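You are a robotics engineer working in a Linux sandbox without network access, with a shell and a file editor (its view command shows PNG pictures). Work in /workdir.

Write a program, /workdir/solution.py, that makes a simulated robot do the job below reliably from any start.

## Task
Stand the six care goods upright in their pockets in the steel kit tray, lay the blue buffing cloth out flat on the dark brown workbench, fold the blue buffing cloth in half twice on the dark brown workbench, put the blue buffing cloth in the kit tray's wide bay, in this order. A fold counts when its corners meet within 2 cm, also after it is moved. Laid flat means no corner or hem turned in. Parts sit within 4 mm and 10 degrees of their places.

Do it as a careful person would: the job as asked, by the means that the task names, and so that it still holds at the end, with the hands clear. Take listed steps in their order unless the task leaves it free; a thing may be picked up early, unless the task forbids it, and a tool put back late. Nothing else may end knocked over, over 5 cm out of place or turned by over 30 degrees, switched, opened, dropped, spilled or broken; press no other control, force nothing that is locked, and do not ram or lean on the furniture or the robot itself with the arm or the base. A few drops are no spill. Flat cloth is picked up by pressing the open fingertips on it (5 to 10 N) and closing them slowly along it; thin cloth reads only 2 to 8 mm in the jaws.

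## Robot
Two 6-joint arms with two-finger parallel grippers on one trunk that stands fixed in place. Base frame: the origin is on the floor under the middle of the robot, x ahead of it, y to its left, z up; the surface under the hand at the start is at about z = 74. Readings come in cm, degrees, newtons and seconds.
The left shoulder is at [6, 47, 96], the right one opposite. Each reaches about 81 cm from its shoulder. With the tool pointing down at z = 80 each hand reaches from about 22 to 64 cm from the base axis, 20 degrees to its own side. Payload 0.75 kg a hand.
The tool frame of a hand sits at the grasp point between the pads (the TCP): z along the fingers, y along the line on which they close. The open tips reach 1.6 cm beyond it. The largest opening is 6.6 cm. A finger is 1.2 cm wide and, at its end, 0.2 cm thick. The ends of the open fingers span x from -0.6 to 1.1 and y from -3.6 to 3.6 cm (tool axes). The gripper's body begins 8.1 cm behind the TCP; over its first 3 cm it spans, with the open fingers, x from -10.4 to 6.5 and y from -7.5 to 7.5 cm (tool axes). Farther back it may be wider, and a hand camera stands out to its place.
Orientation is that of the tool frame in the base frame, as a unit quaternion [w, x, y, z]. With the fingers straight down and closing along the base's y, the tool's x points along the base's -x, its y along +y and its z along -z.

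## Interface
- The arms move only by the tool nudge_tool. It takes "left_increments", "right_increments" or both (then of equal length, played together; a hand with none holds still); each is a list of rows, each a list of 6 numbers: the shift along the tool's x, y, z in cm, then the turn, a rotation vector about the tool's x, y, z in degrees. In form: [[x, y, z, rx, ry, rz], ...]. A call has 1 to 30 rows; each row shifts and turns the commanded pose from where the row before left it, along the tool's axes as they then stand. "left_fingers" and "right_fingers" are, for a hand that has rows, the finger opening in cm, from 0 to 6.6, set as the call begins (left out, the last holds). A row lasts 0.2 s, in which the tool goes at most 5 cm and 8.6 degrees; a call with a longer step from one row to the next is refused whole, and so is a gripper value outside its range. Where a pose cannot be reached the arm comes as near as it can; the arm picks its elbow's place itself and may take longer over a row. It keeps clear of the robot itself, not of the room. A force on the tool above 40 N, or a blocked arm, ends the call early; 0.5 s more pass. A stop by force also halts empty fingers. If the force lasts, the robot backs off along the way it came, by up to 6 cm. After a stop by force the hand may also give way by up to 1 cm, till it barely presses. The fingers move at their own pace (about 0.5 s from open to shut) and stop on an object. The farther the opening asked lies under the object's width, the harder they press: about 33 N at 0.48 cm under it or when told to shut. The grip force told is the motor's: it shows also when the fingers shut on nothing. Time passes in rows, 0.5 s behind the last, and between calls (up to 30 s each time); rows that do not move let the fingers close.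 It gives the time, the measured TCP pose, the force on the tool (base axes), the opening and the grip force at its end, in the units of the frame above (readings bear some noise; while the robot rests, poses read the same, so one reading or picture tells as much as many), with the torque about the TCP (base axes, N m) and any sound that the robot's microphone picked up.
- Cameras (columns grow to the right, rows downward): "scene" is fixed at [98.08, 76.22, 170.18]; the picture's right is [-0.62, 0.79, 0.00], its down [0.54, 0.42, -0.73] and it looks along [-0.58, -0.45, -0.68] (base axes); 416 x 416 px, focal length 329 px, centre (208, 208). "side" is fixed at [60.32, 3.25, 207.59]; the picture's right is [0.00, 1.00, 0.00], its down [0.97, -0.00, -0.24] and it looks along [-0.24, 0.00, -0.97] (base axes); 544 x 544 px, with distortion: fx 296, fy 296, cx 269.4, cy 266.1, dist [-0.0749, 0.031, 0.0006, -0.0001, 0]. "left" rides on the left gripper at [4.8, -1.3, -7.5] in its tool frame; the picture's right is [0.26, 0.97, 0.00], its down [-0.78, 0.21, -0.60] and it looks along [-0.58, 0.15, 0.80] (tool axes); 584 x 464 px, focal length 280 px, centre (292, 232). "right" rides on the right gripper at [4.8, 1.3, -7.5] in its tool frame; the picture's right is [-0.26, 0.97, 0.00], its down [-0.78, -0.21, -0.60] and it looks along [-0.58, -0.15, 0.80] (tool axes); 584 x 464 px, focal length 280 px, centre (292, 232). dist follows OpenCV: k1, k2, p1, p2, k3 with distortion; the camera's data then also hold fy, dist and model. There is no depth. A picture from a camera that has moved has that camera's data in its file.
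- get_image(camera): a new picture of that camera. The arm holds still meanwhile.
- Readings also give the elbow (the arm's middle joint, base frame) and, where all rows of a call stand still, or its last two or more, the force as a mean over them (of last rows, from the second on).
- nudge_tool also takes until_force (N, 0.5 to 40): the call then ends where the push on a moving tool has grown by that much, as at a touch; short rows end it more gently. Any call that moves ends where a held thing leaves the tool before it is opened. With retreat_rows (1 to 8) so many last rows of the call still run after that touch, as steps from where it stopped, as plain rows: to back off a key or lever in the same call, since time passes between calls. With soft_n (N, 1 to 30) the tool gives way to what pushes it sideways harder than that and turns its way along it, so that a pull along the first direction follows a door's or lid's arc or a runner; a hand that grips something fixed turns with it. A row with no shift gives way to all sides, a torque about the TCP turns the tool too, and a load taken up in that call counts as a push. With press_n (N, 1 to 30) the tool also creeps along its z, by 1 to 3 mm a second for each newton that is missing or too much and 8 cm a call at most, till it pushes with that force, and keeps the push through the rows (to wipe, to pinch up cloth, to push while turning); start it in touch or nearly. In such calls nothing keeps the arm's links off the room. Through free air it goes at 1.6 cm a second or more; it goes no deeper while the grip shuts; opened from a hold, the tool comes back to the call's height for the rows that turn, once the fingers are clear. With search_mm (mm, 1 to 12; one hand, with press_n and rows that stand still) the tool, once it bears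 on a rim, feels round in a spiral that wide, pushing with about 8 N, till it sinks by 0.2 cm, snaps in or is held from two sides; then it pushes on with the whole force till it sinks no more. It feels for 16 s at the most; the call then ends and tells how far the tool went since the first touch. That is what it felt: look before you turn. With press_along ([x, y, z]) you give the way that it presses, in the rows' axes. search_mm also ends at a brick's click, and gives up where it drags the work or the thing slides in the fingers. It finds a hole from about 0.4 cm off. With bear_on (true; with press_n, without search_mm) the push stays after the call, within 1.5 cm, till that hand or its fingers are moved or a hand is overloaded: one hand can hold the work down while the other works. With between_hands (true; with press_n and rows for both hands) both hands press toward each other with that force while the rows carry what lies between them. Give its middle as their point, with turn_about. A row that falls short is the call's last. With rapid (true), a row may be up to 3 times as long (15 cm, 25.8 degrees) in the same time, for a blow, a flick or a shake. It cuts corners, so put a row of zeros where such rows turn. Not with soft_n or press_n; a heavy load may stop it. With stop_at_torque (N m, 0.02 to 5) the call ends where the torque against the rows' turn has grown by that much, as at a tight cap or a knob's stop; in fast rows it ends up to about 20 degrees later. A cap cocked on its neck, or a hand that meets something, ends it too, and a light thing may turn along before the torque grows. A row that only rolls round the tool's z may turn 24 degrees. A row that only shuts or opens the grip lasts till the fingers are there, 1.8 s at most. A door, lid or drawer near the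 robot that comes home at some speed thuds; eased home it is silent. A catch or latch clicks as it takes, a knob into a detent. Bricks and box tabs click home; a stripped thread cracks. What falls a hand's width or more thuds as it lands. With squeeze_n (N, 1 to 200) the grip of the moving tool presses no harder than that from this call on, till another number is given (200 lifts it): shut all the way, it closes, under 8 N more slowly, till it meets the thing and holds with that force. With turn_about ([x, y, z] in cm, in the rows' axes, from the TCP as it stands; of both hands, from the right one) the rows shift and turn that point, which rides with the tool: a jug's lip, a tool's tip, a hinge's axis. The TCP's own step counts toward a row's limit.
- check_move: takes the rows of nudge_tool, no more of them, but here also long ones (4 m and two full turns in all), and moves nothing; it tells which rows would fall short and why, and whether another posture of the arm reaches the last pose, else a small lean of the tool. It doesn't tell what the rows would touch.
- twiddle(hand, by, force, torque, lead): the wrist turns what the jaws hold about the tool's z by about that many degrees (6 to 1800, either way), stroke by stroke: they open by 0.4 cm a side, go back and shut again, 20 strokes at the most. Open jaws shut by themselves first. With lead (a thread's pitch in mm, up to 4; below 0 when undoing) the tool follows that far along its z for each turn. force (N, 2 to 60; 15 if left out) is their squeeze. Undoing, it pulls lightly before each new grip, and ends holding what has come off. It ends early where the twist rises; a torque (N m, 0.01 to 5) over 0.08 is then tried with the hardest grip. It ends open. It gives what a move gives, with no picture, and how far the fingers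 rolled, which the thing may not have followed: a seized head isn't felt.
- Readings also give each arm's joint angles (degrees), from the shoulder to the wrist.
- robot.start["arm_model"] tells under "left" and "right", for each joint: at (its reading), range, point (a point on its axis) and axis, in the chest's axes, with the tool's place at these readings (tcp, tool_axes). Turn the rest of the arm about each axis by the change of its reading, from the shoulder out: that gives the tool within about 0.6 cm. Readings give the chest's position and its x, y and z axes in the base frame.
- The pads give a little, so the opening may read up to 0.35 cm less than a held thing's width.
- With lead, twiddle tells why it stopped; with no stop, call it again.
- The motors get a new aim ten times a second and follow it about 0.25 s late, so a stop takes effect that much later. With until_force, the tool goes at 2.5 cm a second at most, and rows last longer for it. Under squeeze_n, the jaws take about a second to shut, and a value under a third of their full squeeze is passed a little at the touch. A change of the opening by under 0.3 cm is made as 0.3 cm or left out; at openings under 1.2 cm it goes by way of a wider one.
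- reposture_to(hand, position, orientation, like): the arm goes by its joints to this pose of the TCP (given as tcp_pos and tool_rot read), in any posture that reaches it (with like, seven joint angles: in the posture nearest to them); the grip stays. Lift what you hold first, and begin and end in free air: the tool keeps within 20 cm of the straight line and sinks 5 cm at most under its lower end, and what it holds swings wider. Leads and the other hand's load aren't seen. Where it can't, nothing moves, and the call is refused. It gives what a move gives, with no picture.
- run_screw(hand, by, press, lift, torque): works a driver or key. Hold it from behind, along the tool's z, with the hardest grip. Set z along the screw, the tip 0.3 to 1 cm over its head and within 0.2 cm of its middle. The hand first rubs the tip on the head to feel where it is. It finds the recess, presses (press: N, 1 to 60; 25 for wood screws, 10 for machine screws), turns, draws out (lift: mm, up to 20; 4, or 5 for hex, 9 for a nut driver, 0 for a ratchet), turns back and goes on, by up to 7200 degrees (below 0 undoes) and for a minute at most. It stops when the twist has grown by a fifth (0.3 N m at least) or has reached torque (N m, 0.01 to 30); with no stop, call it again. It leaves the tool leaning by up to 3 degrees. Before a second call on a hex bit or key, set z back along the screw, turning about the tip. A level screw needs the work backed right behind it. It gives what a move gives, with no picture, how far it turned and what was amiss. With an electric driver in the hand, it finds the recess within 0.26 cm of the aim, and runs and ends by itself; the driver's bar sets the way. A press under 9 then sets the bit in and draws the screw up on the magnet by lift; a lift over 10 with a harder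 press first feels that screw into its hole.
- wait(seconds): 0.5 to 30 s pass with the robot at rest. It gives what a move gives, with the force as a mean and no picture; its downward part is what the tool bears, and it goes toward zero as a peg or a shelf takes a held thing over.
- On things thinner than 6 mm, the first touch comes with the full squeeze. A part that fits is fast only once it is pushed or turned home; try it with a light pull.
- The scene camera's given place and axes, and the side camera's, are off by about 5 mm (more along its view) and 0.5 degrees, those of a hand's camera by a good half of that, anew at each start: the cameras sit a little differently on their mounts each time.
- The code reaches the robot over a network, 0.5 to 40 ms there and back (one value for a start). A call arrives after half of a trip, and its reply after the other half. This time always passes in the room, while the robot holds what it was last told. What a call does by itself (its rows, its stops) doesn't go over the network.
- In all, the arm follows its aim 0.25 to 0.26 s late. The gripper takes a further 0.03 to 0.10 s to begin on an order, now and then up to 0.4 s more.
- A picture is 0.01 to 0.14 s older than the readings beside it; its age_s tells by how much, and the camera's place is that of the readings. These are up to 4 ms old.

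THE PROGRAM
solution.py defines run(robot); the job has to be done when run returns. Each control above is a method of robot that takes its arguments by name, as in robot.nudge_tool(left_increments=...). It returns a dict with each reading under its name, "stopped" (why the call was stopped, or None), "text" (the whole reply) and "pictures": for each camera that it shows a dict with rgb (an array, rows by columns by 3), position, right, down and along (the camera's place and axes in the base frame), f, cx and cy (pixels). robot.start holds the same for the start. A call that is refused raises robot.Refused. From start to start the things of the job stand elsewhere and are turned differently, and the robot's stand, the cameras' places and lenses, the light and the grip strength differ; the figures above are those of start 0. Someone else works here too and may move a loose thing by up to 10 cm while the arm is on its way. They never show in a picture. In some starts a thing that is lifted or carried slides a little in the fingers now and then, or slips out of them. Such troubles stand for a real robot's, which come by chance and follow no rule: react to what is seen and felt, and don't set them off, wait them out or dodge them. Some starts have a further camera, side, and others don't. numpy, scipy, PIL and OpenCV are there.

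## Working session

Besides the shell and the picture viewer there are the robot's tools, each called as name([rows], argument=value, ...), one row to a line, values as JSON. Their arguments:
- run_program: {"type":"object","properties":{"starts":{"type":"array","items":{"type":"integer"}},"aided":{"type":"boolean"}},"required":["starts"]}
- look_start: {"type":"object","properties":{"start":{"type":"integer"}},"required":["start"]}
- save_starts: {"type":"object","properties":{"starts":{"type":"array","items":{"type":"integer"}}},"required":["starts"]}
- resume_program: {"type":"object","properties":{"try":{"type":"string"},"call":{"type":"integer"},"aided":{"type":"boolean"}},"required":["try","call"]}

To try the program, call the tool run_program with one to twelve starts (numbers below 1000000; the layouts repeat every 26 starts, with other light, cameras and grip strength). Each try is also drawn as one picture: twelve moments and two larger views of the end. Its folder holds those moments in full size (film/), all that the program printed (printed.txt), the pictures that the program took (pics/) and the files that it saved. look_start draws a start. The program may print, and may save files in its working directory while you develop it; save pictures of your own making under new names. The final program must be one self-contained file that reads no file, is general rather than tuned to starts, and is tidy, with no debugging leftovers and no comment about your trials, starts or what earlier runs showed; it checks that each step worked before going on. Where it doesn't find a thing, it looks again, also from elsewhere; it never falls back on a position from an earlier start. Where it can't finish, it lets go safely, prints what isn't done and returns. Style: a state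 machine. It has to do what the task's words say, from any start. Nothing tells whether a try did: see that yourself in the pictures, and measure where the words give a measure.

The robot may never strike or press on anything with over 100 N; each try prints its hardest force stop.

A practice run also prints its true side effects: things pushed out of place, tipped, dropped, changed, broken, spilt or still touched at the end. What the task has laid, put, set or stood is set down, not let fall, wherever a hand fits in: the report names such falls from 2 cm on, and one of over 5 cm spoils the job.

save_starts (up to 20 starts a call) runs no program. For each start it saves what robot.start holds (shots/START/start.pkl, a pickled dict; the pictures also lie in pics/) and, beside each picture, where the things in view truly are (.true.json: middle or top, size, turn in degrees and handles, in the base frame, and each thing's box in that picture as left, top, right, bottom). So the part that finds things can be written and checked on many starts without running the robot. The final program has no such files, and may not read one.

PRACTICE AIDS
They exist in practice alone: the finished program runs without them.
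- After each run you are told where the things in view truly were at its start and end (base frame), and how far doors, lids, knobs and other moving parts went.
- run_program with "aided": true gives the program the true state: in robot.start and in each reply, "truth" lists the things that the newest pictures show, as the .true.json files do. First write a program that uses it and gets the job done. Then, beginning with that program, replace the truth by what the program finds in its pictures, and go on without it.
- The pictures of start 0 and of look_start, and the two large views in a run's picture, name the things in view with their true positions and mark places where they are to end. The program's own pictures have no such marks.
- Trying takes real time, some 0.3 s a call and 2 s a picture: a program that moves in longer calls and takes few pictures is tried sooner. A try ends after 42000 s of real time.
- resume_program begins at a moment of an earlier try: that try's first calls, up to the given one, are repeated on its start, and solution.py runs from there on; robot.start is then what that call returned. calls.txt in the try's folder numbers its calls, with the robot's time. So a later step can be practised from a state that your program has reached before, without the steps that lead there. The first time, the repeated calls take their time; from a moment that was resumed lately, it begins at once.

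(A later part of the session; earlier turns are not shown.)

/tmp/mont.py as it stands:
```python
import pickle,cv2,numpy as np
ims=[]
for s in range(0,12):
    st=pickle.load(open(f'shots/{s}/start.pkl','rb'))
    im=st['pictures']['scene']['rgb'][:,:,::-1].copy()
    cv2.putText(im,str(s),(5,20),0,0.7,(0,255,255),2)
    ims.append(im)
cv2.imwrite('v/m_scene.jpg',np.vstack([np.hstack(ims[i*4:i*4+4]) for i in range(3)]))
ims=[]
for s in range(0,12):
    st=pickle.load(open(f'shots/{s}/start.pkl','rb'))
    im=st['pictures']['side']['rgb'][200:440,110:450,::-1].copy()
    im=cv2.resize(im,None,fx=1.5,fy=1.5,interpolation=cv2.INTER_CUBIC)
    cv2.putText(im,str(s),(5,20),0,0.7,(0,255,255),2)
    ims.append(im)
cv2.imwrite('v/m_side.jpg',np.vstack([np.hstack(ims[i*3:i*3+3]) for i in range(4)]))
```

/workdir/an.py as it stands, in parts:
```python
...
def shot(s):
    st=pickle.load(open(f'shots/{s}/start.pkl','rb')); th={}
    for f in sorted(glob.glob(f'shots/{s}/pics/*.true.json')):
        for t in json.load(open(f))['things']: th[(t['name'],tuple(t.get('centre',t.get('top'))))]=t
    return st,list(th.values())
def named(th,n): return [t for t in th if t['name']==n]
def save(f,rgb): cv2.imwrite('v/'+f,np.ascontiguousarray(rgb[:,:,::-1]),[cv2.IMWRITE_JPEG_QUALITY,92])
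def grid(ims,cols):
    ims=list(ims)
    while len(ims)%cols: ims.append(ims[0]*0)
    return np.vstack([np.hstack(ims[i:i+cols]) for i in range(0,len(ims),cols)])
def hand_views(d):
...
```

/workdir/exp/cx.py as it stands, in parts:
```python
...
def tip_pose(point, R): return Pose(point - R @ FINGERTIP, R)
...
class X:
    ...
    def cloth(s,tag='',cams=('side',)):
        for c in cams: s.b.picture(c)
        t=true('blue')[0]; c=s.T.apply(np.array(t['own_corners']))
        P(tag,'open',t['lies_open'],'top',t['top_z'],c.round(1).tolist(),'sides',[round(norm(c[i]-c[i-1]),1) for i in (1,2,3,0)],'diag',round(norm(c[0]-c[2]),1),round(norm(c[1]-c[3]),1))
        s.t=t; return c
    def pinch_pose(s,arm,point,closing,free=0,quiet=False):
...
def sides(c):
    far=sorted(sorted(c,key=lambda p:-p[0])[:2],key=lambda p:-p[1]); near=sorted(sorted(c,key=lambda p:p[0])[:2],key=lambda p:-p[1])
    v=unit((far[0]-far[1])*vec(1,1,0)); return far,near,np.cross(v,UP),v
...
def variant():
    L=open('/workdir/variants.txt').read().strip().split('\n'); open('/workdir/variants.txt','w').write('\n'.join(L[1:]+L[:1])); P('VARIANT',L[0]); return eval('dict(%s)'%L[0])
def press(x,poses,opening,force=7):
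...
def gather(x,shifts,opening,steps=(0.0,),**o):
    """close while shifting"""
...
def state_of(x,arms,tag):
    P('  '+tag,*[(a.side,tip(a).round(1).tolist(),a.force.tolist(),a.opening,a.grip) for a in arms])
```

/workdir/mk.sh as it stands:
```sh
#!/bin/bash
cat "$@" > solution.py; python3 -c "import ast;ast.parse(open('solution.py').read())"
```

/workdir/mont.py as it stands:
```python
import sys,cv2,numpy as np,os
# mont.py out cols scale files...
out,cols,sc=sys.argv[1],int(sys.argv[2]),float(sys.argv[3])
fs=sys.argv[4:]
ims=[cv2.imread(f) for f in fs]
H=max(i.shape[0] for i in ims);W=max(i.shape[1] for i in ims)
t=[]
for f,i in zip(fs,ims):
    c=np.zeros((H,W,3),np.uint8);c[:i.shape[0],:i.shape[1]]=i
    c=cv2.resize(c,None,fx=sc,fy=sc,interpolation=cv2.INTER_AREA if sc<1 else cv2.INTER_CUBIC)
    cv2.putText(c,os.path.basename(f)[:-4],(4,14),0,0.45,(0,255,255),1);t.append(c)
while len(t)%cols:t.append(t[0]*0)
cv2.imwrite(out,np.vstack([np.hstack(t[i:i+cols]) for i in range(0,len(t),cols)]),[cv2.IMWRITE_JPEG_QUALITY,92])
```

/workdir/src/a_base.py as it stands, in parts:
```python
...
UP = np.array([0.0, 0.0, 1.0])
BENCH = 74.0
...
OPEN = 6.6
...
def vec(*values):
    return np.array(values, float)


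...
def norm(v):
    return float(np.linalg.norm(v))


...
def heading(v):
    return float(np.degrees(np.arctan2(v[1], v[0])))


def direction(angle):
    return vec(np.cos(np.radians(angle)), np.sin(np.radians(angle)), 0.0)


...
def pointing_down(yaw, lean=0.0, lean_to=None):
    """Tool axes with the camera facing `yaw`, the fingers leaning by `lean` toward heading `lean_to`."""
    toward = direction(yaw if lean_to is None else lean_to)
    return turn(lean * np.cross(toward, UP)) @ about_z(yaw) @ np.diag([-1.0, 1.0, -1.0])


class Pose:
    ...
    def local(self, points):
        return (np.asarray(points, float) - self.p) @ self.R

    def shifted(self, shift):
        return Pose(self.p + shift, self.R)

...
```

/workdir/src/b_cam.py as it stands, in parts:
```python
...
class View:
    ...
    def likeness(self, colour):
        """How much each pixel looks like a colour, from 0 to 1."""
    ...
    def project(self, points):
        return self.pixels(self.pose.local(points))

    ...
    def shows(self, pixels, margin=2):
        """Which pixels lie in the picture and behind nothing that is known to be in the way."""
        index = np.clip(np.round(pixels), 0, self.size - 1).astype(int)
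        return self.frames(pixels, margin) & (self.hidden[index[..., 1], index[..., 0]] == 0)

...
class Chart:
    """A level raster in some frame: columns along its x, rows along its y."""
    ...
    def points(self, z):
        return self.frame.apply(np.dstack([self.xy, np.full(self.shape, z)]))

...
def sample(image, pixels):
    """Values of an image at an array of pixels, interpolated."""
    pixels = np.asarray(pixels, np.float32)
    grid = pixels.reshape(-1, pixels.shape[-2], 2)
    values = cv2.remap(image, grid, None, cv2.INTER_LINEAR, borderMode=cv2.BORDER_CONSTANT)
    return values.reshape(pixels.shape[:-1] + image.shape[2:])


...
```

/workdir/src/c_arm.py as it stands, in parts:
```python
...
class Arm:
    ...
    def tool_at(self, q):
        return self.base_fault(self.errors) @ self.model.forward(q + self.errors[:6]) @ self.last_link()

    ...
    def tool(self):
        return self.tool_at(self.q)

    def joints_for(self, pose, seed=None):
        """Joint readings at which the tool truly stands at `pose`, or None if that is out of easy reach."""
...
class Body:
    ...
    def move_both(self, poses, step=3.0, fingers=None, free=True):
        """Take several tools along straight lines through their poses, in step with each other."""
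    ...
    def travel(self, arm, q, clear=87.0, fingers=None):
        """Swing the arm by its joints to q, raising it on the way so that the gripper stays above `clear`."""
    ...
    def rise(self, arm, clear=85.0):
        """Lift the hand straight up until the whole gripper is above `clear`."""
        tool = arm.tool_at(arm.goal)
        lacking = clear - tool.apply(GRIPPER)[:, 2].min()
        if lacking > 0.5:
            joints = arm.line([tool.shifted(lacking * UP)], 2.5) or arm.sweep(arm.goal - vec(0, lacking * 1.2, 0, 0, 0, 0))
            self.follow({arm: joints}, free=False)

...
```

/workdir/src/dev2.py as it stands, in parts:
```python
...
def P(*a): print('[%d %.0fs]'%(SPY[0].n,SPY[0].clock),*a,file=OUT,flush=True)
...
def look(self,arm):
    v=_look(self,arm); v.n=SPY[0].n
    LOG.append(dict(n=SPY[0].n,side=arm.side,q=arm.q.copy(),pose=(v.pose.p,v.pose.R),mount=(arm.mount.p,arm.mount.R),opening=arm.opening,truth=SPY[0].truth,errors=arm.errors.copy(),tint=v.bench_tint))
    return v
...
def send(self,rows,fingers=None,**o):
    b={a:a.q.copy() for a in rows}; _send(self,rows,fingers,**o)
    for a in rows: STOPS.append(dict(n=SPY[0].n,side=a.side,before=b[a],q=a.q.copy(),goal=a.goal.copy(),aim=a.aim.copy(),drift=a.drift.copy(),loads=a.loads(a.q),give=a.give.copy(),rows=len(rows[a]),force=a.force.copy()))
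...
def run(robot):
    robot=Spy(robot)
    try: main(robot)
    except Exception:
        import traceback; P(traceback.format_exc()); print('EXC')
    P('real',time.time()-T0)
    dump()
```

```bash
cd /workdir && for r in 022 023; do tail -n +3 runs/${r}_start1/out.txt | sed 's/ sides.*//' | cut -c1-220; done
```

```text
[320 418s] VARIANT lean=0
[321 418s] flat open 0.98 top 75.0 [[57.0, -22.6, 74.1], [27.8, -24.5, 74.1], [25.7, 14.2, 74.1], [54.3, 16.5, 74.1]]
[328 430s]   pressed ('left', [53.2, 13.2, 74.2], [-0.8, 1.5, 6.5]) ('right', [55.5, -19.4, 74.3], [-0.3, -0.5, 4.5])
[329 432s]   closing 0.0 1.6s ('left', 0.27, 7.0, [-4.0, 3.0, 3.9]) ('right', 0.27, 10.3, [-4.8, -3.7, 6.5])
[330 433s]   shut ('left', [53.3, 11.5, 74.2], [-4.3, 3.3, 3.9], 0.27, 7.2) ('right', [55.5, -17.9, 74.3], [-4.5, -3.6, 6.3], 0.27, 10.4)
[331 434s]   lifted ('left', [52.4, 11.7, 76.0], [3.4, -2.3, -0.8], 0.27, 7.4) ('right', [54.4, -17.9, 75.6], [4.0, 2.6, -1.6], 0.27, 10.7)
[333 437s] mid open 0.55 top 84.1 [[43.7, -18.7, 81.0], [27.9, -24.6, 74.1], [25.8, 14.3, 74.1], [42.0, 11.6, 81.2]]
[336 440s]   down ('left', [27.9, 9.5, 74.8], [0.4, 0.2, 1.8], 0.27, 7.1) ('right', [29.3, -19.4, 74.8], [0.5, 1.2, -0.1], 0.27, 11.3)
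[337 440s] down open 0.41 top 76.3 [[31.0, -20.5, 74.3], [27.9, -24.6, 74.1], [25.5, 14.3, 74.1], [29.6, 11.3, 74.8]]
[341 441s] open open 0.41 top 76.2 [[30.4, -22.6, 74.5], [27.9, -24.6, 74.1], [25.5, 14.2, 74.1], [29.5, 12.6, 74.5]]
[345 443s] folded open 0.41 top 76.6 [[30.2, -22.8, 74.4], [27.9, -24.6, 74.1], [25.5, 14.2, 74.1], [29.4, 12.7, 74.5]]
[345 443s] RESULT [[2.3, 1.8, 0.3], [3.9, -1.5, 0.4]] bottom moved [[0.1, -0.1, 0.0], [-0.2, 0.0, 0.0]]
[347 443s] real 66.86388659477234
[320 418s] VARIANT lean=35,steps=(3.0,2.0,1.3,0.0)
[321 418s] flat open 0.98 top 75.0 [[57.0, -22.6, 74.1], [27.8, -24.5, 74.1], [25.7, 14.2, 74.1], [54.3, 16.5, 74.1]]
[328 430s]   pressed ('left', [53.0, 13.5, 74.2], [-2.8, 2.2, 8.0]) ('right', [55.6, -19.4, 74.3], [-1.0, -0.1, 5.9])
[329 431s]   closing 3.0 1.2s ('left', 2.98, 0.8, [2.2, -0.8, 8.5]) ('right', 3.04, 0.3, [-4.2, -3.2, 5.3])
[330 433s]   closing 2.0 1.3s ('left', 2.0, 0.9, [-3.5, 3.3, 4.4]) ('right', 1.96, 0.1, [-1.3, -0.7, 4.6])
[331 434s]   closing 1.3 1.2s ('left', 1.33, 0.4, [-2.6, 3.9, 2.6]) ('right', 1.34, 0.6, [-2.6, -2.7, 4.5])
[332 435s]   closing 0.0 1.4s ('left', 0.27, 5.6, [-4.1, 3.5, 3.9]) ('right', 0.22, 33.7, [-4.0, -3.1, 5.3])
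[333 436s]   shut ('left', [53.3, 11.5, 74.2], [-3.6, 3.3, 4.1], 0.27, 5.3) ('right', [55.5, -18.0, 74.3], [-2.9, -2.7, 5.4], 0.22, 32.8)
[334 438s]   lifted ('left', [52.5, 11.6, 75.9], [5.3, -4.1, -1.6], 0.27, 6.0) ('right', [54.4, -17.9, 75.7], [4.2, 2.3, -1.4], 0.22, 32.7)
[336 440s] mid open 0.57 top 84.4 [[44.4, -18.9, 81.7], [28.2, -24.5, 74.1], [26.8, 14.6, 74.1], [41.5, 11.6, 81.8]]
[339 443s]   down ('left', [28.2, 9.5, 76.6], [-0.6, 0.0, 0.2], 0.27, 5.9) ('right', [29.5, -19.5, 75.7], [0.2, 0.4, 1.4], 0.22, 33.2)
[340 443s] down open 0.41 top 78.6 [[31.7, -20.1, 75.5], [28.1, -24.5, 74.1], [26.5, 14.5, 74.1], [29.6, 10.8, 75.9]]
[344 444s] open open 0.41 top 77.0 [[29.9, -23.5, 74.4], [28.1, -24.5, 74.1], [26.5, 14.5, 74.1], [30.5, 11.8, 74.4]]
[348 445s] folded open 0.41 top 77.0 [[29.9, -23.5, 74.4], [28.1, -24.5, 74.1], [26.5, 14.5, 74.1], [30.5, 11.8, 74.4]]
[348 445s] RESULT [[1.8, 1.0, 0.3], [4.0, -2.7, 0.3]] bottom moved [[0.3, 0.0, 0.0], [0.8, 0.3, 0.0]]
[350 445s] real 78.18119621276855
```

```bash
cd /workdir && python3 mont.py v/a.jpg 4 0.7 $(ls runs/022_start1/pics/*_left.png runs/022_start1/pics/*_right.png | sort -t/ -k4 -V) && ls runs/022_start1/pics/*.png | tr '\n' ' '; cat sidecrop.py
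```

```text
runs/022_start1/pics/359_side.png runs/022_start1/pics/362_side.png runs/022_start1/pics/363_side.png runs/022_start1/pics/375_side.png runs/022_start1/pics/376_left.png runs/022_start1/pics/377_right.png runs/022_start1/pics/380_side.png runs/022_start1/pics/381_left.png runs/022_start1/pics/382_right.png runs/022_start1/pics/384_side.png runs/022_start1/pics/385_left.png runs/022_start1/pics/386_right.png runs/022_start1/pics/388_side.png runs/022_start1/pics/389_left.png runs/022_start1/pics/390_right.png import cv2,sys,json,numpy as np
# sidecrop.py RUN n... -> v/<n>_side.png, bench region around (42,-7)
from an import *
for n in sys.argv[2:]:
    f=f'runs/{sys.argv[1]}/pics/{n}'; j=json.load(open(f+'.json')); j['rgb']=cv2.imread(f+'.png')[:,:,::-1]; v=View(j)
    c=v.project(vec(42,-4,76)); r=v.focal[0]*40/v.pose.local(vec(42,-4,76))[2]; k=292/r
    cv2.imwrite(f'v/{n}.png',cv2.warpAffine(cv2.imread(f+'.png'),np.array([[k,0,292-k*c[0]],[0,k,232-k*c[1]]]),(584,464),flags=cv2.INTER_CUBIC))
```

View /workdir/v/a.jpg

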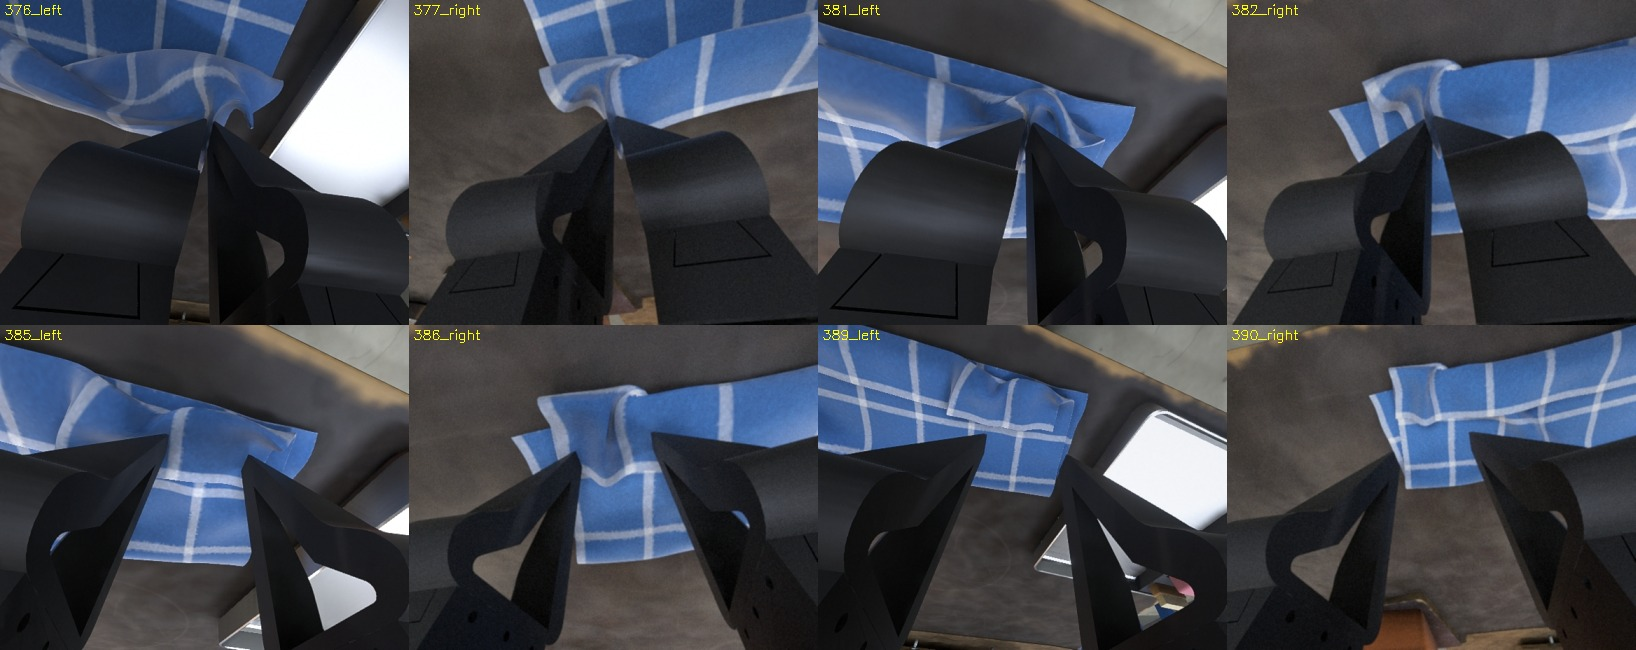

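```bash
cd /workdir
cat > t1.py <<'E'
from an import *
ims=[];rows=[]
for r in ['014_start%d'%s for s in (1,2,4,5,6,8,9,10,12,13,14,24)]+['013_start%d'%s for s in (3,11,17,25)]:
    L,V=hand_views(r)
    best=max([v for v in V[:16]],key=lambda v:(v.likeness('blue')>0.9).sum())
    v=best; blue=(v.likeness('blue')>0.9).astype(np.uint8)
    n,lab,st,_=cv2.connectedComponentsWithStats(cv2.morphologyEx(blue,cv2.MORPH_CLOSE,np.ones((9,9),np.uint8))); m=(lab==1+st[1:,4].argmax()).astype(np.uint8)
    inner=cv2.erode(m,np.ones((5,5)))>0; t=v.tint-v.bench_tint
    ring=(cv2.dilate(m,np.ones((31,31)))>0)&~(cv2.dilate(m,np.ones((11,11)))>0)&(v.hidden==0)
    d=t[...,1]-t[...,0]
    w=inner&(d<np.percentile(d[inner],8))
    print(r,v.bench_tint,'blue',np.median(t[inner],0),'white',np.median(t[w],0),'d5/50',np.percentile(d[inner],[1,5,50]),'ring d',np.percentile(d[ring],[5,50,95]),'sh',np.percentile(t[...,2][ring],[5,50,95]))
    x,y,ww,h=cv2.boundingRect(m); c=np.array([x+ww/2,y+h/2]); k=300/(max(ww,h)+40)
    ims.append(cv2.warpAffine(v.rgb,np.array([[k,0,150-k*c[0]],[0,k,150-k*c[1]]]),(300,300)))
save('a.jpg',grid(ims,6))
E
python3 t1.py
```

```text
014_start1 [ 0.05 -0.02  4.19] blue [-0.43  0.52  0.06] white [-0.23  0.32  0.23] d5/50 [0.41 0.56 0.94] ring d [-0.17  0.06  0.12] sh [-0.18  0.68  0.91]
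014_start2 [0.02 0.01 4.19] blue [-0.44  0.51  0.04] white [-0.24  0.32  0.11] d5/50 [0.37 0.6  0.94] ring d [-0.6   0.01  0.08] sh [-0.28  0.54  0.97]
014_start4 [ 0.12 -0.04  4.15] blue [-0.43  0.52  0.05] white [-0.24  0.33  0.27] d5/50 [0.43 0.58 0.94] ring d [-0.18  0.05  0.12] sh [-0.15  0.7   0.96]
014_start5 [ 0.05 -0.05  4.11] blue [-0.44  0.54  0.14] white [-0.29  0.38  0.11] d5/50 [0.31 0.7  0.98] ring d [-0.32 -0.    0.11] sh [-0.06  0.51  1.13]
014_start6 [ 0.07 -0.08  4.07] blue [-0.45  0.53  0.06] white [-0.24  0.34  0.26] d5/50 [0.39 0.6  0.98] ring d [-0.17  0.07  0.14] sh [-0.21  0.71  0.95]
014_start8 [ 0.04 -0.05  4.38] blue [-0.46  0.54 -0.14] white [-0.3   0.38 -0.17] d5/50 [0.32 0.71 1.  ] ring d [-0.31  0.01  0.13] sh [-0.32  0.24  0.82]
014_start9 [ 0.14 -0.09  4.19] blue [-0.48  0.53 -0.02] white [-0.29  0.36  0.02] d5/50 [0.27 0.68 1.01] ring d [-0.34  0.04  0.13] sh [-0.23  0.48  0.96]
014_start10 [ 0.04 -0.    4.35] blue [-0.44  0.52 -0.08] white [-0.23  0.33  0.21] d5/50 [0.43 0.57 0.96] ring d [-0.18  0.06  0.12] sh [-0.33  0.61  0.85]
014_start12 [ 0.07 -0.05  4.03] blue [-0.45  0.52  0.1 ] white [-0.3   0.37  0.05] d5/50 [0.31 0.71 0.97] ring d [-0.36 -0.02  0.1 ] sh [-0.13  0.47  1.05]
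014_start13 [ 0.08 -0.04  4.2 ] blue [-0.42  0.51  0.08] white [-0.25  0.33  0.22] d5/50 [0.42 0.6  0.93] ring d [-0.17  0.06  0.13] sh [-0.23  0.67  0.94]
014_start14 [ 0.11 -0.11  4.27] blue [-0.42  0.51  0.13] white [-0.24  0.33  0.32] d5/50 [0.43 0.58 0.94] ring d [-0.17  0.05  0.13] sh [0.11 0.77 1.01]
014_start24 [0.03 0.01 4.08] blue [-0.44  0.5   0.08] white [-0.24  0.33  0.2 ] d5/50 [0.5  0.59 0.95] ring d [-0.21  0.03  0.12] sh [-0.28  0.63  0.9 ]
013_start3 [ 0.07 -0.04  4.08] blue [-0.45  0.52  0.22] white [-0.3   0.36  0.1 ] d5/50 [0.25 0.7  0.98] ring d [-0.36 -0.03  0.09] sh [0.05 0.54 1.16]
013_start11 [ 0.09 -0.05  4.15] blue [-0.43  0.5   0.03] white [-0.24  0.33  0.2 ] d5/50 [0.42 0.58 0.93] ring d [-0.19  0.04  0.11] sh [-0.24  0.64  0.9 ]
013_start17 [0.01 0.03 4.26] blue [-0.4   0.49  0.08] white [-0.21  0.31  0.33] d5/50 [0.42 0.54 0.9 ] ring d [-0.23  0.02  0.08] sh [-0.17  0.72  0.97]
013_start25 [ 0.1  -0.04  4.22] blue [-0.43  0.52  0.01] white [-0.24  0.34  0.15] d5/50 [0.43 0.6  0.95] ring d [-0.16  0.06  0.13] sh [-0.03  0.62  0.86]
```

View /workdir/v/a.jpg

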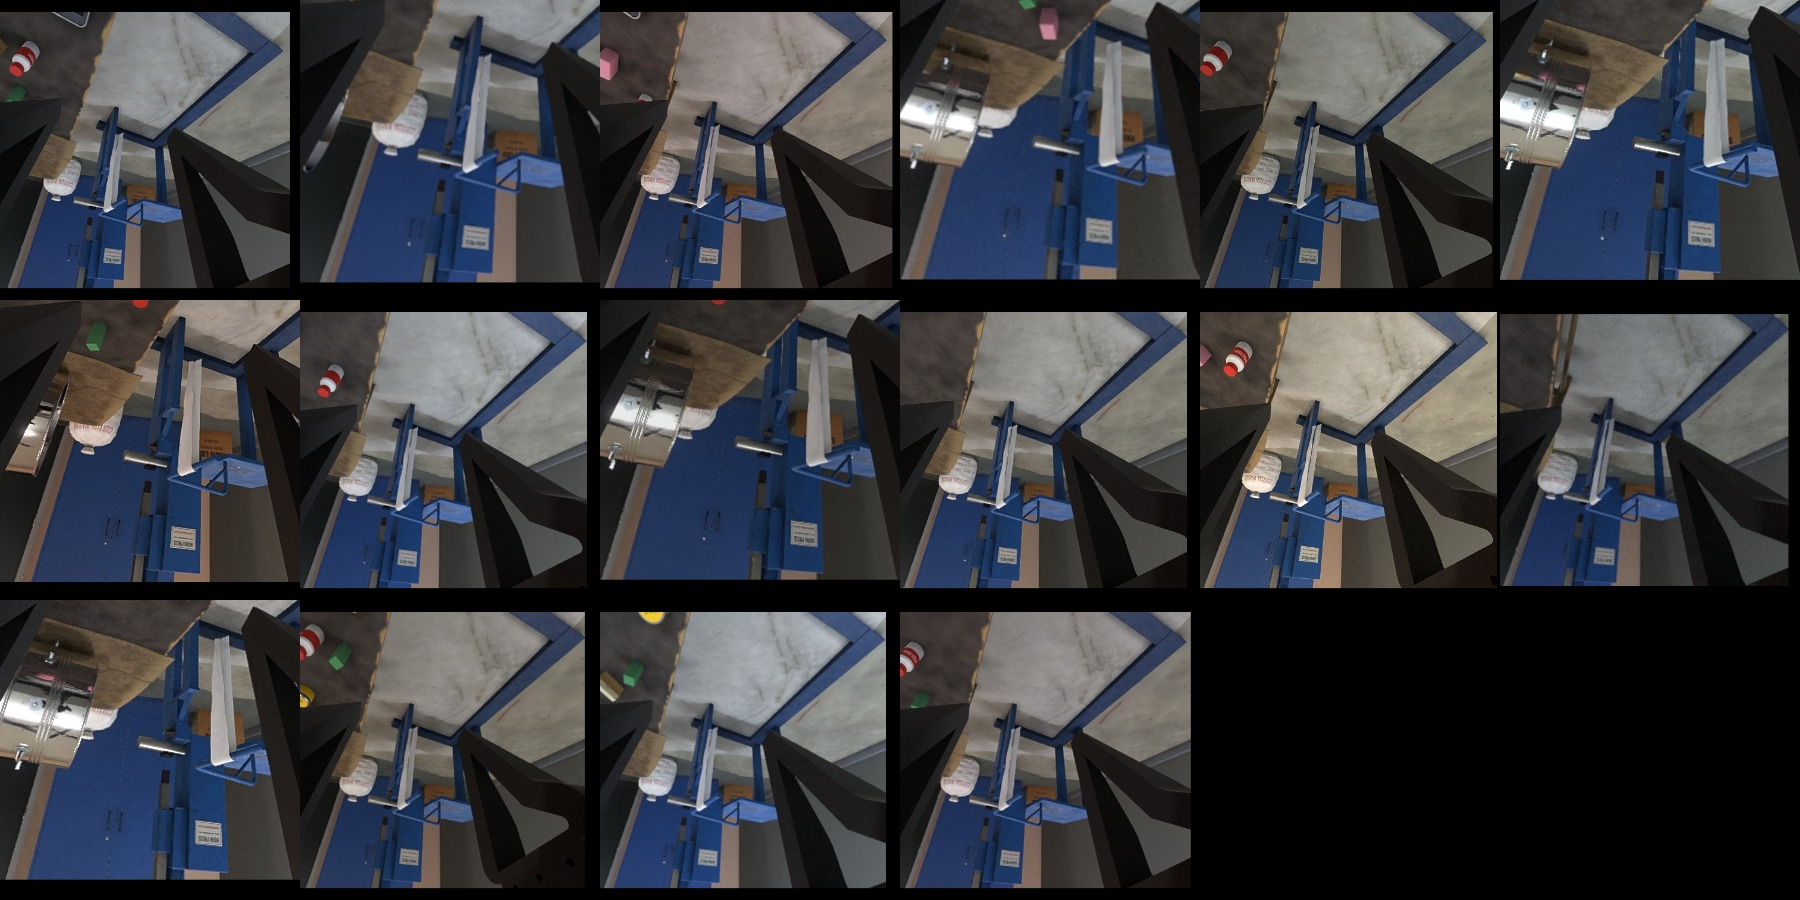

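```bash
cd /workdir && cat > t1.py <<'E'
from an import *
ims=[];rows=[]
for r in ['014_start%d'%s for s in (1,2,4,5,6,8,9,10,12,13,14,24)]+['013_start%d'%s for s in (3,11,17,25)]+['012_start%d'%s for s in (7,0)]:
    L,V=hand_views(r); st,th=shot(int(r.split('start')[1])); t=named(th,'blue buffing cloth')[0]; c=vec(*t['centre'])
    ring=np.array([c+13*direction(a) for a in range(0,360,20)])
    V=[v for v in V[:18] if v.shows(v.project(ring)).all() and (v.pose.local(ring)[:,2]>0).all()] or V[:18]
    v=min(V,key=lambda v:norm(v.pose.p-c)+200*(1-v.shows(v.project(ring)).mean()))
    ch=Chart(c[:2]-19,c[:2]+19,38/300); px=v.project(ch.points(BENCH)); im=sample(v.rgb,px); t=sample(v.tint,px)-v.bench_tint; d=t[...,1]-t[...,0]
    m=cv2.morphologyEx((d>0.4).astype(np.uint8),cv2.MORPH_CLOSE,np.ones((9,9),np.uint8)); inner=cv2.erode(m,np.ones((7,7)))>0
    w=inner&(d<np.percentile(d[inner],6)); ring=(cv2.dilate(m,np.ones((31,31)))>0)&~(cv2.dilate(m,np.ones((13,13)))>0)&v.shows(px)
    print(r,'blue',np.median(t[inner],0),'white',np.median(t[w],0),'d',np.percentile(d[inner],[0.5,5,50]),'ring d',np.percentile(d[ring],[5,50,95]),'sh',np.percentile(t[...,2][ring],[5,50,95]))
    ims.append(im[::-1,::-1].transpose(1,0,2)[:300,:300])
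save('a.jpg',grid(ims,6))
E
python3 t1.py
```

```text
014_start1 blue [-0.31  0.38  0.3 ] white [-0.18  0.25  0.66] d [0.39 0.45 0.7 ] ring d [-0.03  0.03  0.2 ] sh [-0.36  0.08  0.31]
014_start2 blue [-0.35  0.39  0.62] white [-0.14  0.18  1.  ] d [0.23 0.33 0.74] ring d [-0.1  -0.04  0.04] sh [-0.11  0.1   0.26]
014_start4 blue [-0.33  0.38  0.43] white [-0.17  0.22  0.69] d [0.31 0.41 0.71] ring d [-0.08 -0.    0.22] sh [-0.66  0.05  1.09]
014_start5 blue [-0.36  0.36  0.23] white [-0.12  0.15  0.6 ] d [0.22 0.3  0.73] ring d [-0.06 -0.01  0.11] sh [-0.62  0.08  0.2 ]
014_start6 blue [-0.33  0.38  0.62] white [-0.15  0.19  0.98] d [0.24 0.36 0.71] ring d [-0.05 -0.01  0.1 ] sh [-0.46 -0.02  0.22]
014_start8 blue [-0.29  0.37  0.37] white [-0.16  0.24  0.73] d [0.37 0.42 0.67] ring d [-0.03  0.04  0.25] sh [-0.88 -0.06  0.34]
014_start9 blue [-0.3   0.35  0.55] white [-0.19  0.23  0.87] d [0.37 0.42 0.64] ring d [-0.03  0.04  0.3 ] sh [-0.86  0.05  0.76]
014_start10 blue [-0.38  0.4   0.55] white [-0.15  0.19  0.93] d [0.28 0.37 0.78] ring d [-0.06 -0.02  0.06] sh [-0.12  0.09  0.34]
014_start12 blue [-0.38  0.42  0.5 ] white [-0.13  0.18  0.88] d [0.24 0.35 0.8 ] ring d [-0.05  0.04  0.11] sh [-0.16 -0.02  0.1 ]
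014_start13 blue [-0.31  0.36  0.51] white [-0.16  0.21  0.78] d [0.3  0.4  0.67] ring d [-0.04 -0.    0.17] sh [-0.83  0.07  0.39]
014_start14 blue [-0.3   0.36  0.51] white [-0.18  0.23  0.85] d [0.36 0.43 0.66] ring d [-0.05 -0.    0.12] sh [-0.77 -0.    0.17]
014_start24 blue [-0.31  0.35  0.47] white [-0.15  0.2   0.82] d [0.3  0.37 0.67] ring d [-0.08 -0.03  0.05] sh [-0.15  0.08  0.28]
013_start3 blue [-0.4   0.41  0.59] white [-0.14  0.18  0.98] d [0.26 0.34 0.82] ring d [-0.06  0.02  0.09] sh [-0.13  0.09  0.21]
013_start11 blue [-0.38  0.37  0.53] white [-0.12  0.13  0.88] d [0.18 0.27 0.75] ring d [-0.05  0.04  0.08] sh [-0.36 -0.03  0.19]
013_start17 blue [-0.29  0.36  0.53] white [-0.12  0.19  0.78] d [0.27 0.33 0.65] ring d [-0.08 -0.05  0.21] sh [-0.95 -0.03  0.51]
013_start25 blue [-0.27  0.34  0.34] white [-0.18  0.23  0.66] d [0.32 0.43 0.61] ring d [-0.03  0.01  0.21] sh [-0.72 -0.1   0.24]
012_start7 blue [-0.28  0.33  0.54] white [-0.17  0.22  0.83] d [0.37 0.42 0.61] ring d [-0.04  0.08  0.29] sh [-0.46  0.21  0.82]
012_start0 blue [-0.36  0.39  0.6 ] white [-0.14  0.19  0.94] d [0.28 0.36 0.75] ring d [-0.07 -0.03  0.02] sh [-0.35  0.05  0.18]
```

View /workdir/v/a.jpg

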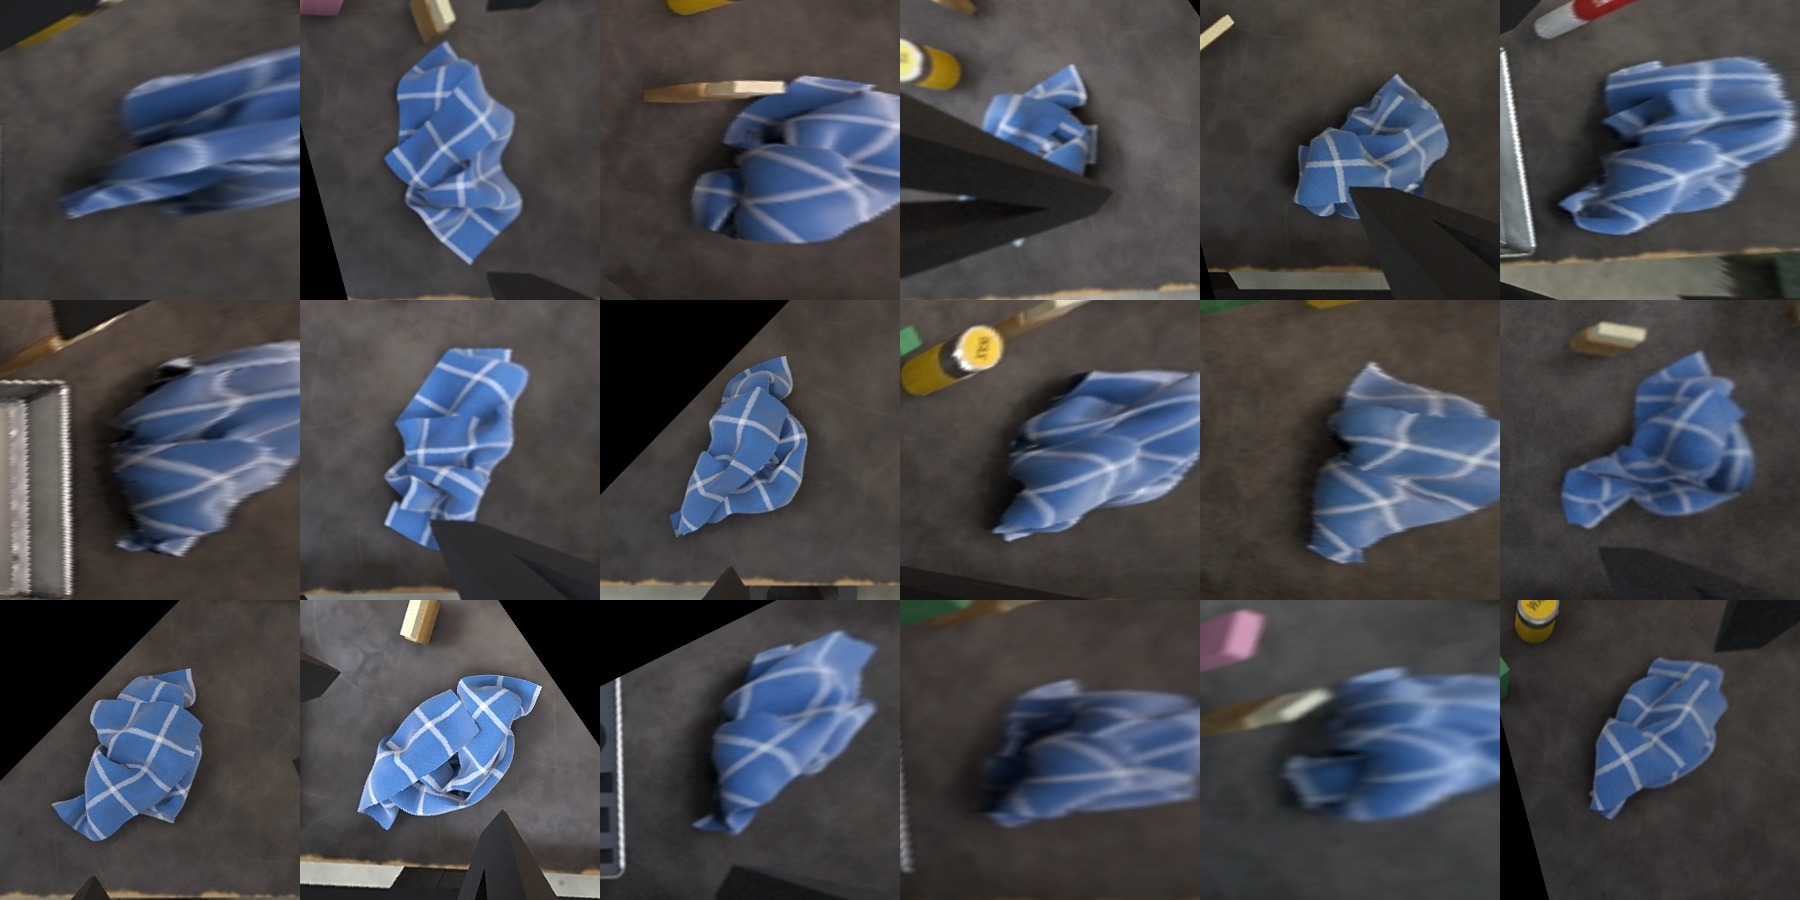

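```bash
cd /workdir && cat >> exp/cx.py <<'E'
def cloth_likeness(view):
    tint=view.tint-view.bench_tint.astype(np.float32); blueness=tint[...,1]-tint[...,0]
    return np.clip(np.minimum((blueness+0.3*tint[...,2]-0.42)/0.3,(blueness-0.12)/0.1)+0.5,0,1)
def see_corner(view,guess,out,z=BENCH+0.1,r=5):
    ch=Chart(guess[:2]-r,guess[:2]+r,0.08); px=view.project(ch.points(z))
    m=cv2.morphologyEx(((sample(cloth_likeness(view),px)>0.5)&view.shows(px)).astype(np.uint8),cv2.MORPH_OPEN,np.ones((3,3),np.uint8))
    n,lab,st,_=cv2.connectedComponentsWithStats(m); pts=ch.xy[lab==1+st[1:,4].argmax()]
    return vec(*pts[(pts@out[:2]).argmax()],BENCH)
def peek(x,what,back=4.5,up=5,z=BENCH+0.1):
    """what {arm:(corner,outward,yaw)}"""
    b=x.b; res={}; poses={}
    for a,(c,out,yaw) in what.items():
        for lean in range(0,50,4):
            pose=tip_pose(vec(*c[:2],BENCH+up)+back*direction(yaw)*(1-lean/60),pointing_down(yaw,lean,heading(c-a.shoulder))); q=a.joints_for(pose,np.zeros(6))
            if q is not None and q[2]>24: break
        b.rise(a,79); b.travel(a,q,78,OPEN)
    for a,(c,out,yaw) in what.items():
        res[a]=see_corner(b.look(a),c,out,z); P('  corner',a.side,res[a],'vs truth',res[a]-c)
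    return res
E
cat > exp/c3.py <<'E'
BASE='/workdir/runs/014_start1/ck_277.pkl'; CALL=317
def fold1(x,d=1.0,e=2.6,o=3.5,lean=0,prof=((0.04,1.5),(0.15,4.5),(0.3,6.5),(0.45,6.5),(0.6,4.5),(0.8,1.5),(1,1.0)),over=0.0,look=True,ease=0.0,end=None):
    L,R=x.L,x.R; b=x.b
    c=x.cloth('flat'); far,near,u,v=sides(c); yaw=heading(u); flat=lambda p:vec(*p[:2],BENCH)
    b.send({a:[[0.0]*6] for a in (L,R)},o,squeeze_n=200)
    sg={L:-1,R:1}; F={L:flat(far[0]),R:flat(far[1])}; N={L:flat(near[0]),R:flat(near[1])}
    seen=peek(x,{a:(F[a],u-sg[a]*v,yaw) for a in sg}); N={a:N[a]+seen[a]-F[a] for a in sg}; F=seen
    press(x,{a:x.pinch_pose(a,F[a]-d*u+sg[a]*e*v,heading(v),0,True)[0] for a in sg},o)
    gather(x,{a:sg[a]*v*o/2 for a in sg},o)
    poses={}
    for a in sg:
        A=F[a]-d*u+sg[a]*(e+o/2)*v; B=N[a]+(d-over)*u+sg[a]*(e+o/2+ease)*v; l0=np.degrees(np.arcsin(a.tool_at(a.goal).R[:,2]@u))
        poses[a]=[tip_pose(A+(B-A)*t+h*UP,pointing_down(yaw,l0+(lean-l0)*t)) for t,h in prof]
    b.move_both({a:p[:1] for a,p in poses.items()},1.0,free=False); state_of(x,sg,'lifted')
    b.move_both({a:p[1:] for a,p in poses.items()},2.0,free=False); state_of(x,sg,'down'); x.cloth('down')
    if look: b.look(L); b.look(R)
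    b.send({a:[[0.0]*6] for a in sg},o); x.cloth('open')
    b.move_both({a:[a.tool_at(a.goal).shifted(2*UP-1.5*a.tool.R[:,2]),a.tool_at(a.goal).shifted(9*UP)] for a in sg},1.5,free=False)
    c1=x.cloth('folded'); P('RESULT',[((c1[i]-c1[j])).round(1).tolist() for i,j in ((0,1),(3,2))],'bottom moved',(c1-c)[[1,2]].round(1).tolist())
    if look: b.look(L); b.look(R)
    return c1
def experiment(job):
    x=X(job); L,R=x.L,x.R
    for a in (L,R): x.b.rise(a,82)
    fold1(x,**variant())
E
cat > variants.txt <<'E'
d=1.0
d=1.0,lean=30,prof=((0.04,1.5),(0.15,4.5),(0.3,6.5),(0.45,6.5),(0.6,4.5),(0.8,2.5),(1,2.5))
E
cat > show.sh <<'E'
#!/bin/bash
# show.sh cols scale run... : logs + hand pictures
c=$1; s=$2; shift; shift; fs=""
for r in "$@"; do d=$(ls -d runs/${r}_start*); tail -n +3 $d/out.txt | sed 's/ sides.*//' | grep -v '^\[.*\] real' | cut -c1-200; fs="$fs $(ls $d/pics/*_left.png $d/pics/*_right.png 2>/dev/null | sort -t/ -k4 -V | tail -${N:-99})"; done
python3 mont.py v/a.jpg $c $s $fs
E
chmod +x show.sh; ./mk.sh src/[a-h]_*.py src/dev2.py exp/cx.py exp/c3.py
```

```text
(no output)
```

resume_program(try="018_start1", call=317, aided=true)

```text
start 1: the program ran to its end; ended at 443 s after 23 calls; force stops 0; side effects: none; picture: runs/024_start1/film.png
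truly, at the start (base frame, cm): steel kit tray middle [37.1, 32.0, 75.4], turned -91.0 degrees; polish bottle middle [59.5, 35.2, 78.4], turned -171.0 degrees; wax jar middle [62.9, 8.6, 76.0], turned -174.0 degrees; buffing bar middle [72.6, 32.4, 77.1], turned -46.0 degrees; buffing bar middle [60.2, 19.6, 77.1], turned 83.0 degrees; scouring block middle [75.7, 38.5, 76.3], turned 22.0 degrees; hand brush middle [60.2, 27.6, 76.5], turned -128.0 degrees; blue buffing cloth middle [47.2, -7.3, 76.7], its own corners [[48.4, -13.6, 74.2], [57.3, -13.3, 74.1], [50.3, -12.5, 79.3], [38.9, 1.7, 74.1]], 17% lying open; dark brown workbench top [60.0, -30.5, 74.0], turned -90.0 degrees; kit tray's wide bay top [37.0, 28.5, 74.4], turned -91.0 degrees
truly, at the end (base frame, cm): steel kit tray middle [37.2, 31.9, 75.4], turned -92.0 degrees; polish bottle middle [28.0, 41.8, 78.8], turned -169.0 degrees; wax jar middle [33.4, 41.6, 76.4], turned -125.0 degrees; buffing bar middle [38.8, 43.3, 77.5], turned -92.0 degrees; buffing bar middle [38.7, 39.5, 77.5], turned 89.0 degrees; scouring block middle [42.9, 41.4, 76.7], turned 88.0 degrees; hand brush middle [47.3, 41.2, 76.9], turned -92.0 degrees; blue buffing cloth middle [31.4, -4.4, 74.6], its own corners [[29.4, -22.7, 74.3], [26.1, -24.4, 74.1], [23.1, 13.9, 74.1], [28.2, 12.0, 74.4]], 44% lying open; dark brown workbench top [60.0, -30.5, 74.0], turned -90.0 degrees; kit tray's wide bay top [37.1, 28.4, 74.4], turned -92.0 degrees
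```

resume_program(try="018_start1", call=317, aided=true)

```text
start 1: the program ran to its end; ended at 439 s after 23 calls; force stops 0; side effects: none; picture: runs/025_start1/film.png
truly, at the start (base frame, cm): steel kit tray middle [37.1, 32.0, 75.4], turned -91.0 degrees; polish bottle middle [59.5, 35.2, 78.4], turned -171.0 degrees; wax jar middle [62.9, 8.6, 76.0], turned -174.0 degrees; buffing bar middle [72.6, 32.4, 77.1], turned -46.0 degrees; buffing bar middle [60.2, 19.6, 77.1], turned 83.0 degrees; scouring block middle [75.7, 38.5, 76.3], turned 22.0 degrees; hand brush middle [60.2, 27.6, 76.5], turned -128.0 degrees; blue buffing cloth middle [47.2, -7.3, 76.7], its own corners [[48.4, -13.6, 74.2], [57.3, -13.3, 74.1], [50.3, -12.5, 79.3], [38.9, 1.7, 74.1]], 17% lying open; dark brown workbench top [60.0, -30.5, 74.0], turned -90.0 degrees; kit tray's wide bay top [37.0, 28.5, 74.4], turned -91.0 degrees
truly, at the end (base frame, cm): steel kit tray middle [37.2, 31.9, 75.4], turned -92.0 degrees; polish bottle middle [28.0, 41.8, 78.8], turned -169.0 degrees; wax jar middle [33.4, 41.6, 76.4], turned -125.0 degrees; buffing bar middle [38.8, 43.3, 77.5], turned -92.0 degrees; buffing bar middle [38.7, 39.5, 77.5], turned 89.0 degrees; scouring block middle [42.9, 41.4, 76.7], turned 88.0 degrees; hand brush middle [47.3, 41.2, 76.9], turned -92.0 degrees; blue buffing cloth middle [32.6, -4.4, 74.6], its own corners [[30.2, -23.0, 74.4], [28.2, -24.3, 74.1], [26.8, 14.7, 74.1], [22.3, 10.9, 75.5]], 44% lying open; dark brown workbench top [60.0, -30.5, 74.0], turned -90.0 degrees; kit tray's wide bay top [37.1, 28.4, 74.4], turned -92.0 degrees
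```

```bash
cd /workdir && N=4 ./show.sh 4 0.7 024 025
```

```text
[320 418s] VARIANT d=1.0
[321 418s] flat open 0.98 top 75.0 [[57.0, -22.6, 74.1], [27.8, -24.5, 74.1], [25.7, 14.2, 74.1], [54.3, 16.5, 74.1]]
[325 426s]   corner left [54.14 16.33 74.  ] vs truth [-0.2 -0.2  0. ]
[326 426s]   corner right [ 56.84 -21.89  74.  ] vs truth [-0.2   0.68  0.  ]
[328 429s]   pressed ('left', [53.4, 13.5, 74.2], [-4.7, 4.0, 7.7]) ('right', [55.7, -19.3, 74.2], [-4.3, -2.6, 9.7])
[329 430s]   closing 0.0 1.4s ('left', 0.21, 32.3, [-3.3, 2.9, 3.5]) ('right', 0.22, 33.2, [-4.0, -3.2, 5.1])
[330 431s]   lifted ('left', [52.4, 11.9, 75.2], [4.7, -2.9, -1.3], 0.21, 32.9) ('right', [54.5, -17.8, 74.9], [4.8, 3.1, -2.0], 0.22, 32.7)
[331 436s]   down ('left', [26.9, 9.9, 74.9], [1.2, -2.0, -1.2], 0.21, 33.0) ('right', [28.3, -19.4, 74.9], [2.0, 2.4, -0.9], 0.22, 32.8)
[332 436s] down open 0.44 top 77.0 [[29.7, -20.7, 74.4], [25.7, -24.7, 74.1], [22.7, 13.6, 74.1], [27.4, 11.5, 74.4]]
[336 441s] open open 0.44 top 77.0 [[29.1, -22.9, 74.3], [25.7, -24.7, 74.1], [22.7, 13.6, 74.1], [27.8, 11.5, 74.4]]
[338 443s] folded open 0.44 top 77.0 [[29.0, -23.0, 74.3], [25.7, -24.7, 74.1], [22.7, 13.6, 74.1], [27.8, 11.7, 74.4]]
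[338 443s] RESULT [[3.3, 1.7, 0.2], [5.1, -1.9, 0.3]] bottom moved [[-2.1, -0.2, 0.0], [-3.0, -0.6, 0.0]]
[320 418s] VARIANT d=1.0,lean=30,prof=((0.04,1.5),(0.15,4.5),(0.3,6.5),(0.45,6.5),(0.6,4.5),(0.8,2.5),(1,2.5))
[321 418s] flat open 0.98 top 75.0 [[57.0, -22.6, 74.1], [27.8, -24.5, 74.1], [25.7, 14.2, 74.1], [54.3, 16.5, 74.1]]
[325 426s]   corner left [54.14 16.33 74.  ] vs truth [-0.2 -0.2  0. ]
[326 426s]   corner right [ 56.84 -21.89  74.  ] vs truth [-0.2   0.68  0.  ]
[328 429s]   pressed ('left', [53.3, 13.5, 74.2], [-5.5, 3.1, 6.7]) ('right', [55.7, -19.3, 74.2], [-3.4, -3.1, 10.7])
[329 430s]   closing 0.0 1.3s ('left', 0.22, 33.2, [-5.1, 3.9, 3.8]) ('right', 0.22, 32.8, [-3.5, -3.9, 5.6])
[330 431s]   lifted ('left', [52.4, 11.9, 75.2], [4.5, -2.1, -1.6], 0.22, 32.7) ('right', [54.4, -17.8, 74.9], [4.3, 2.3, -1.4], 0.22, 33.2)
[331 435s]   down ('left', [27.7, 10.0, 76.4], [0.8, -2.7, -1.8], 0.22, 32.8) ('right', [28.3, -19.5, 76.5], [0.4, 2.2, -1.4], 0.22, 33.1)
[332 435s] down open 0.41 top 78.3 [[30.1, -20.2, 75.9], [27.8, -24.6, 74.1], [26.4, 14.3, 74.1], [29.0, 10.9, 75.3]]
[336 436s] open open 0.42 top 78.0 [[29.8, -23.3, 74.4], [27.8, -24.6, 74.1], [26.4, 14.3, 74.1], [29.6, 8.8, 75.0]]
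[338 438s] folded open 0.44 top 77.9 [[29.8, -23.3, 74.4], [27.8, -24.6, 74.1], [26.4, 14.4, 74.1], [21.9, 10.6, 75.5]]
[338 438s] RESULT [[2.0, 1.3, 0.3], [-4.5, -3.8, 1.4]] bottom moved [[0.0, -0.1, 0.0], [0.7, 0.2, 0.0]]
```

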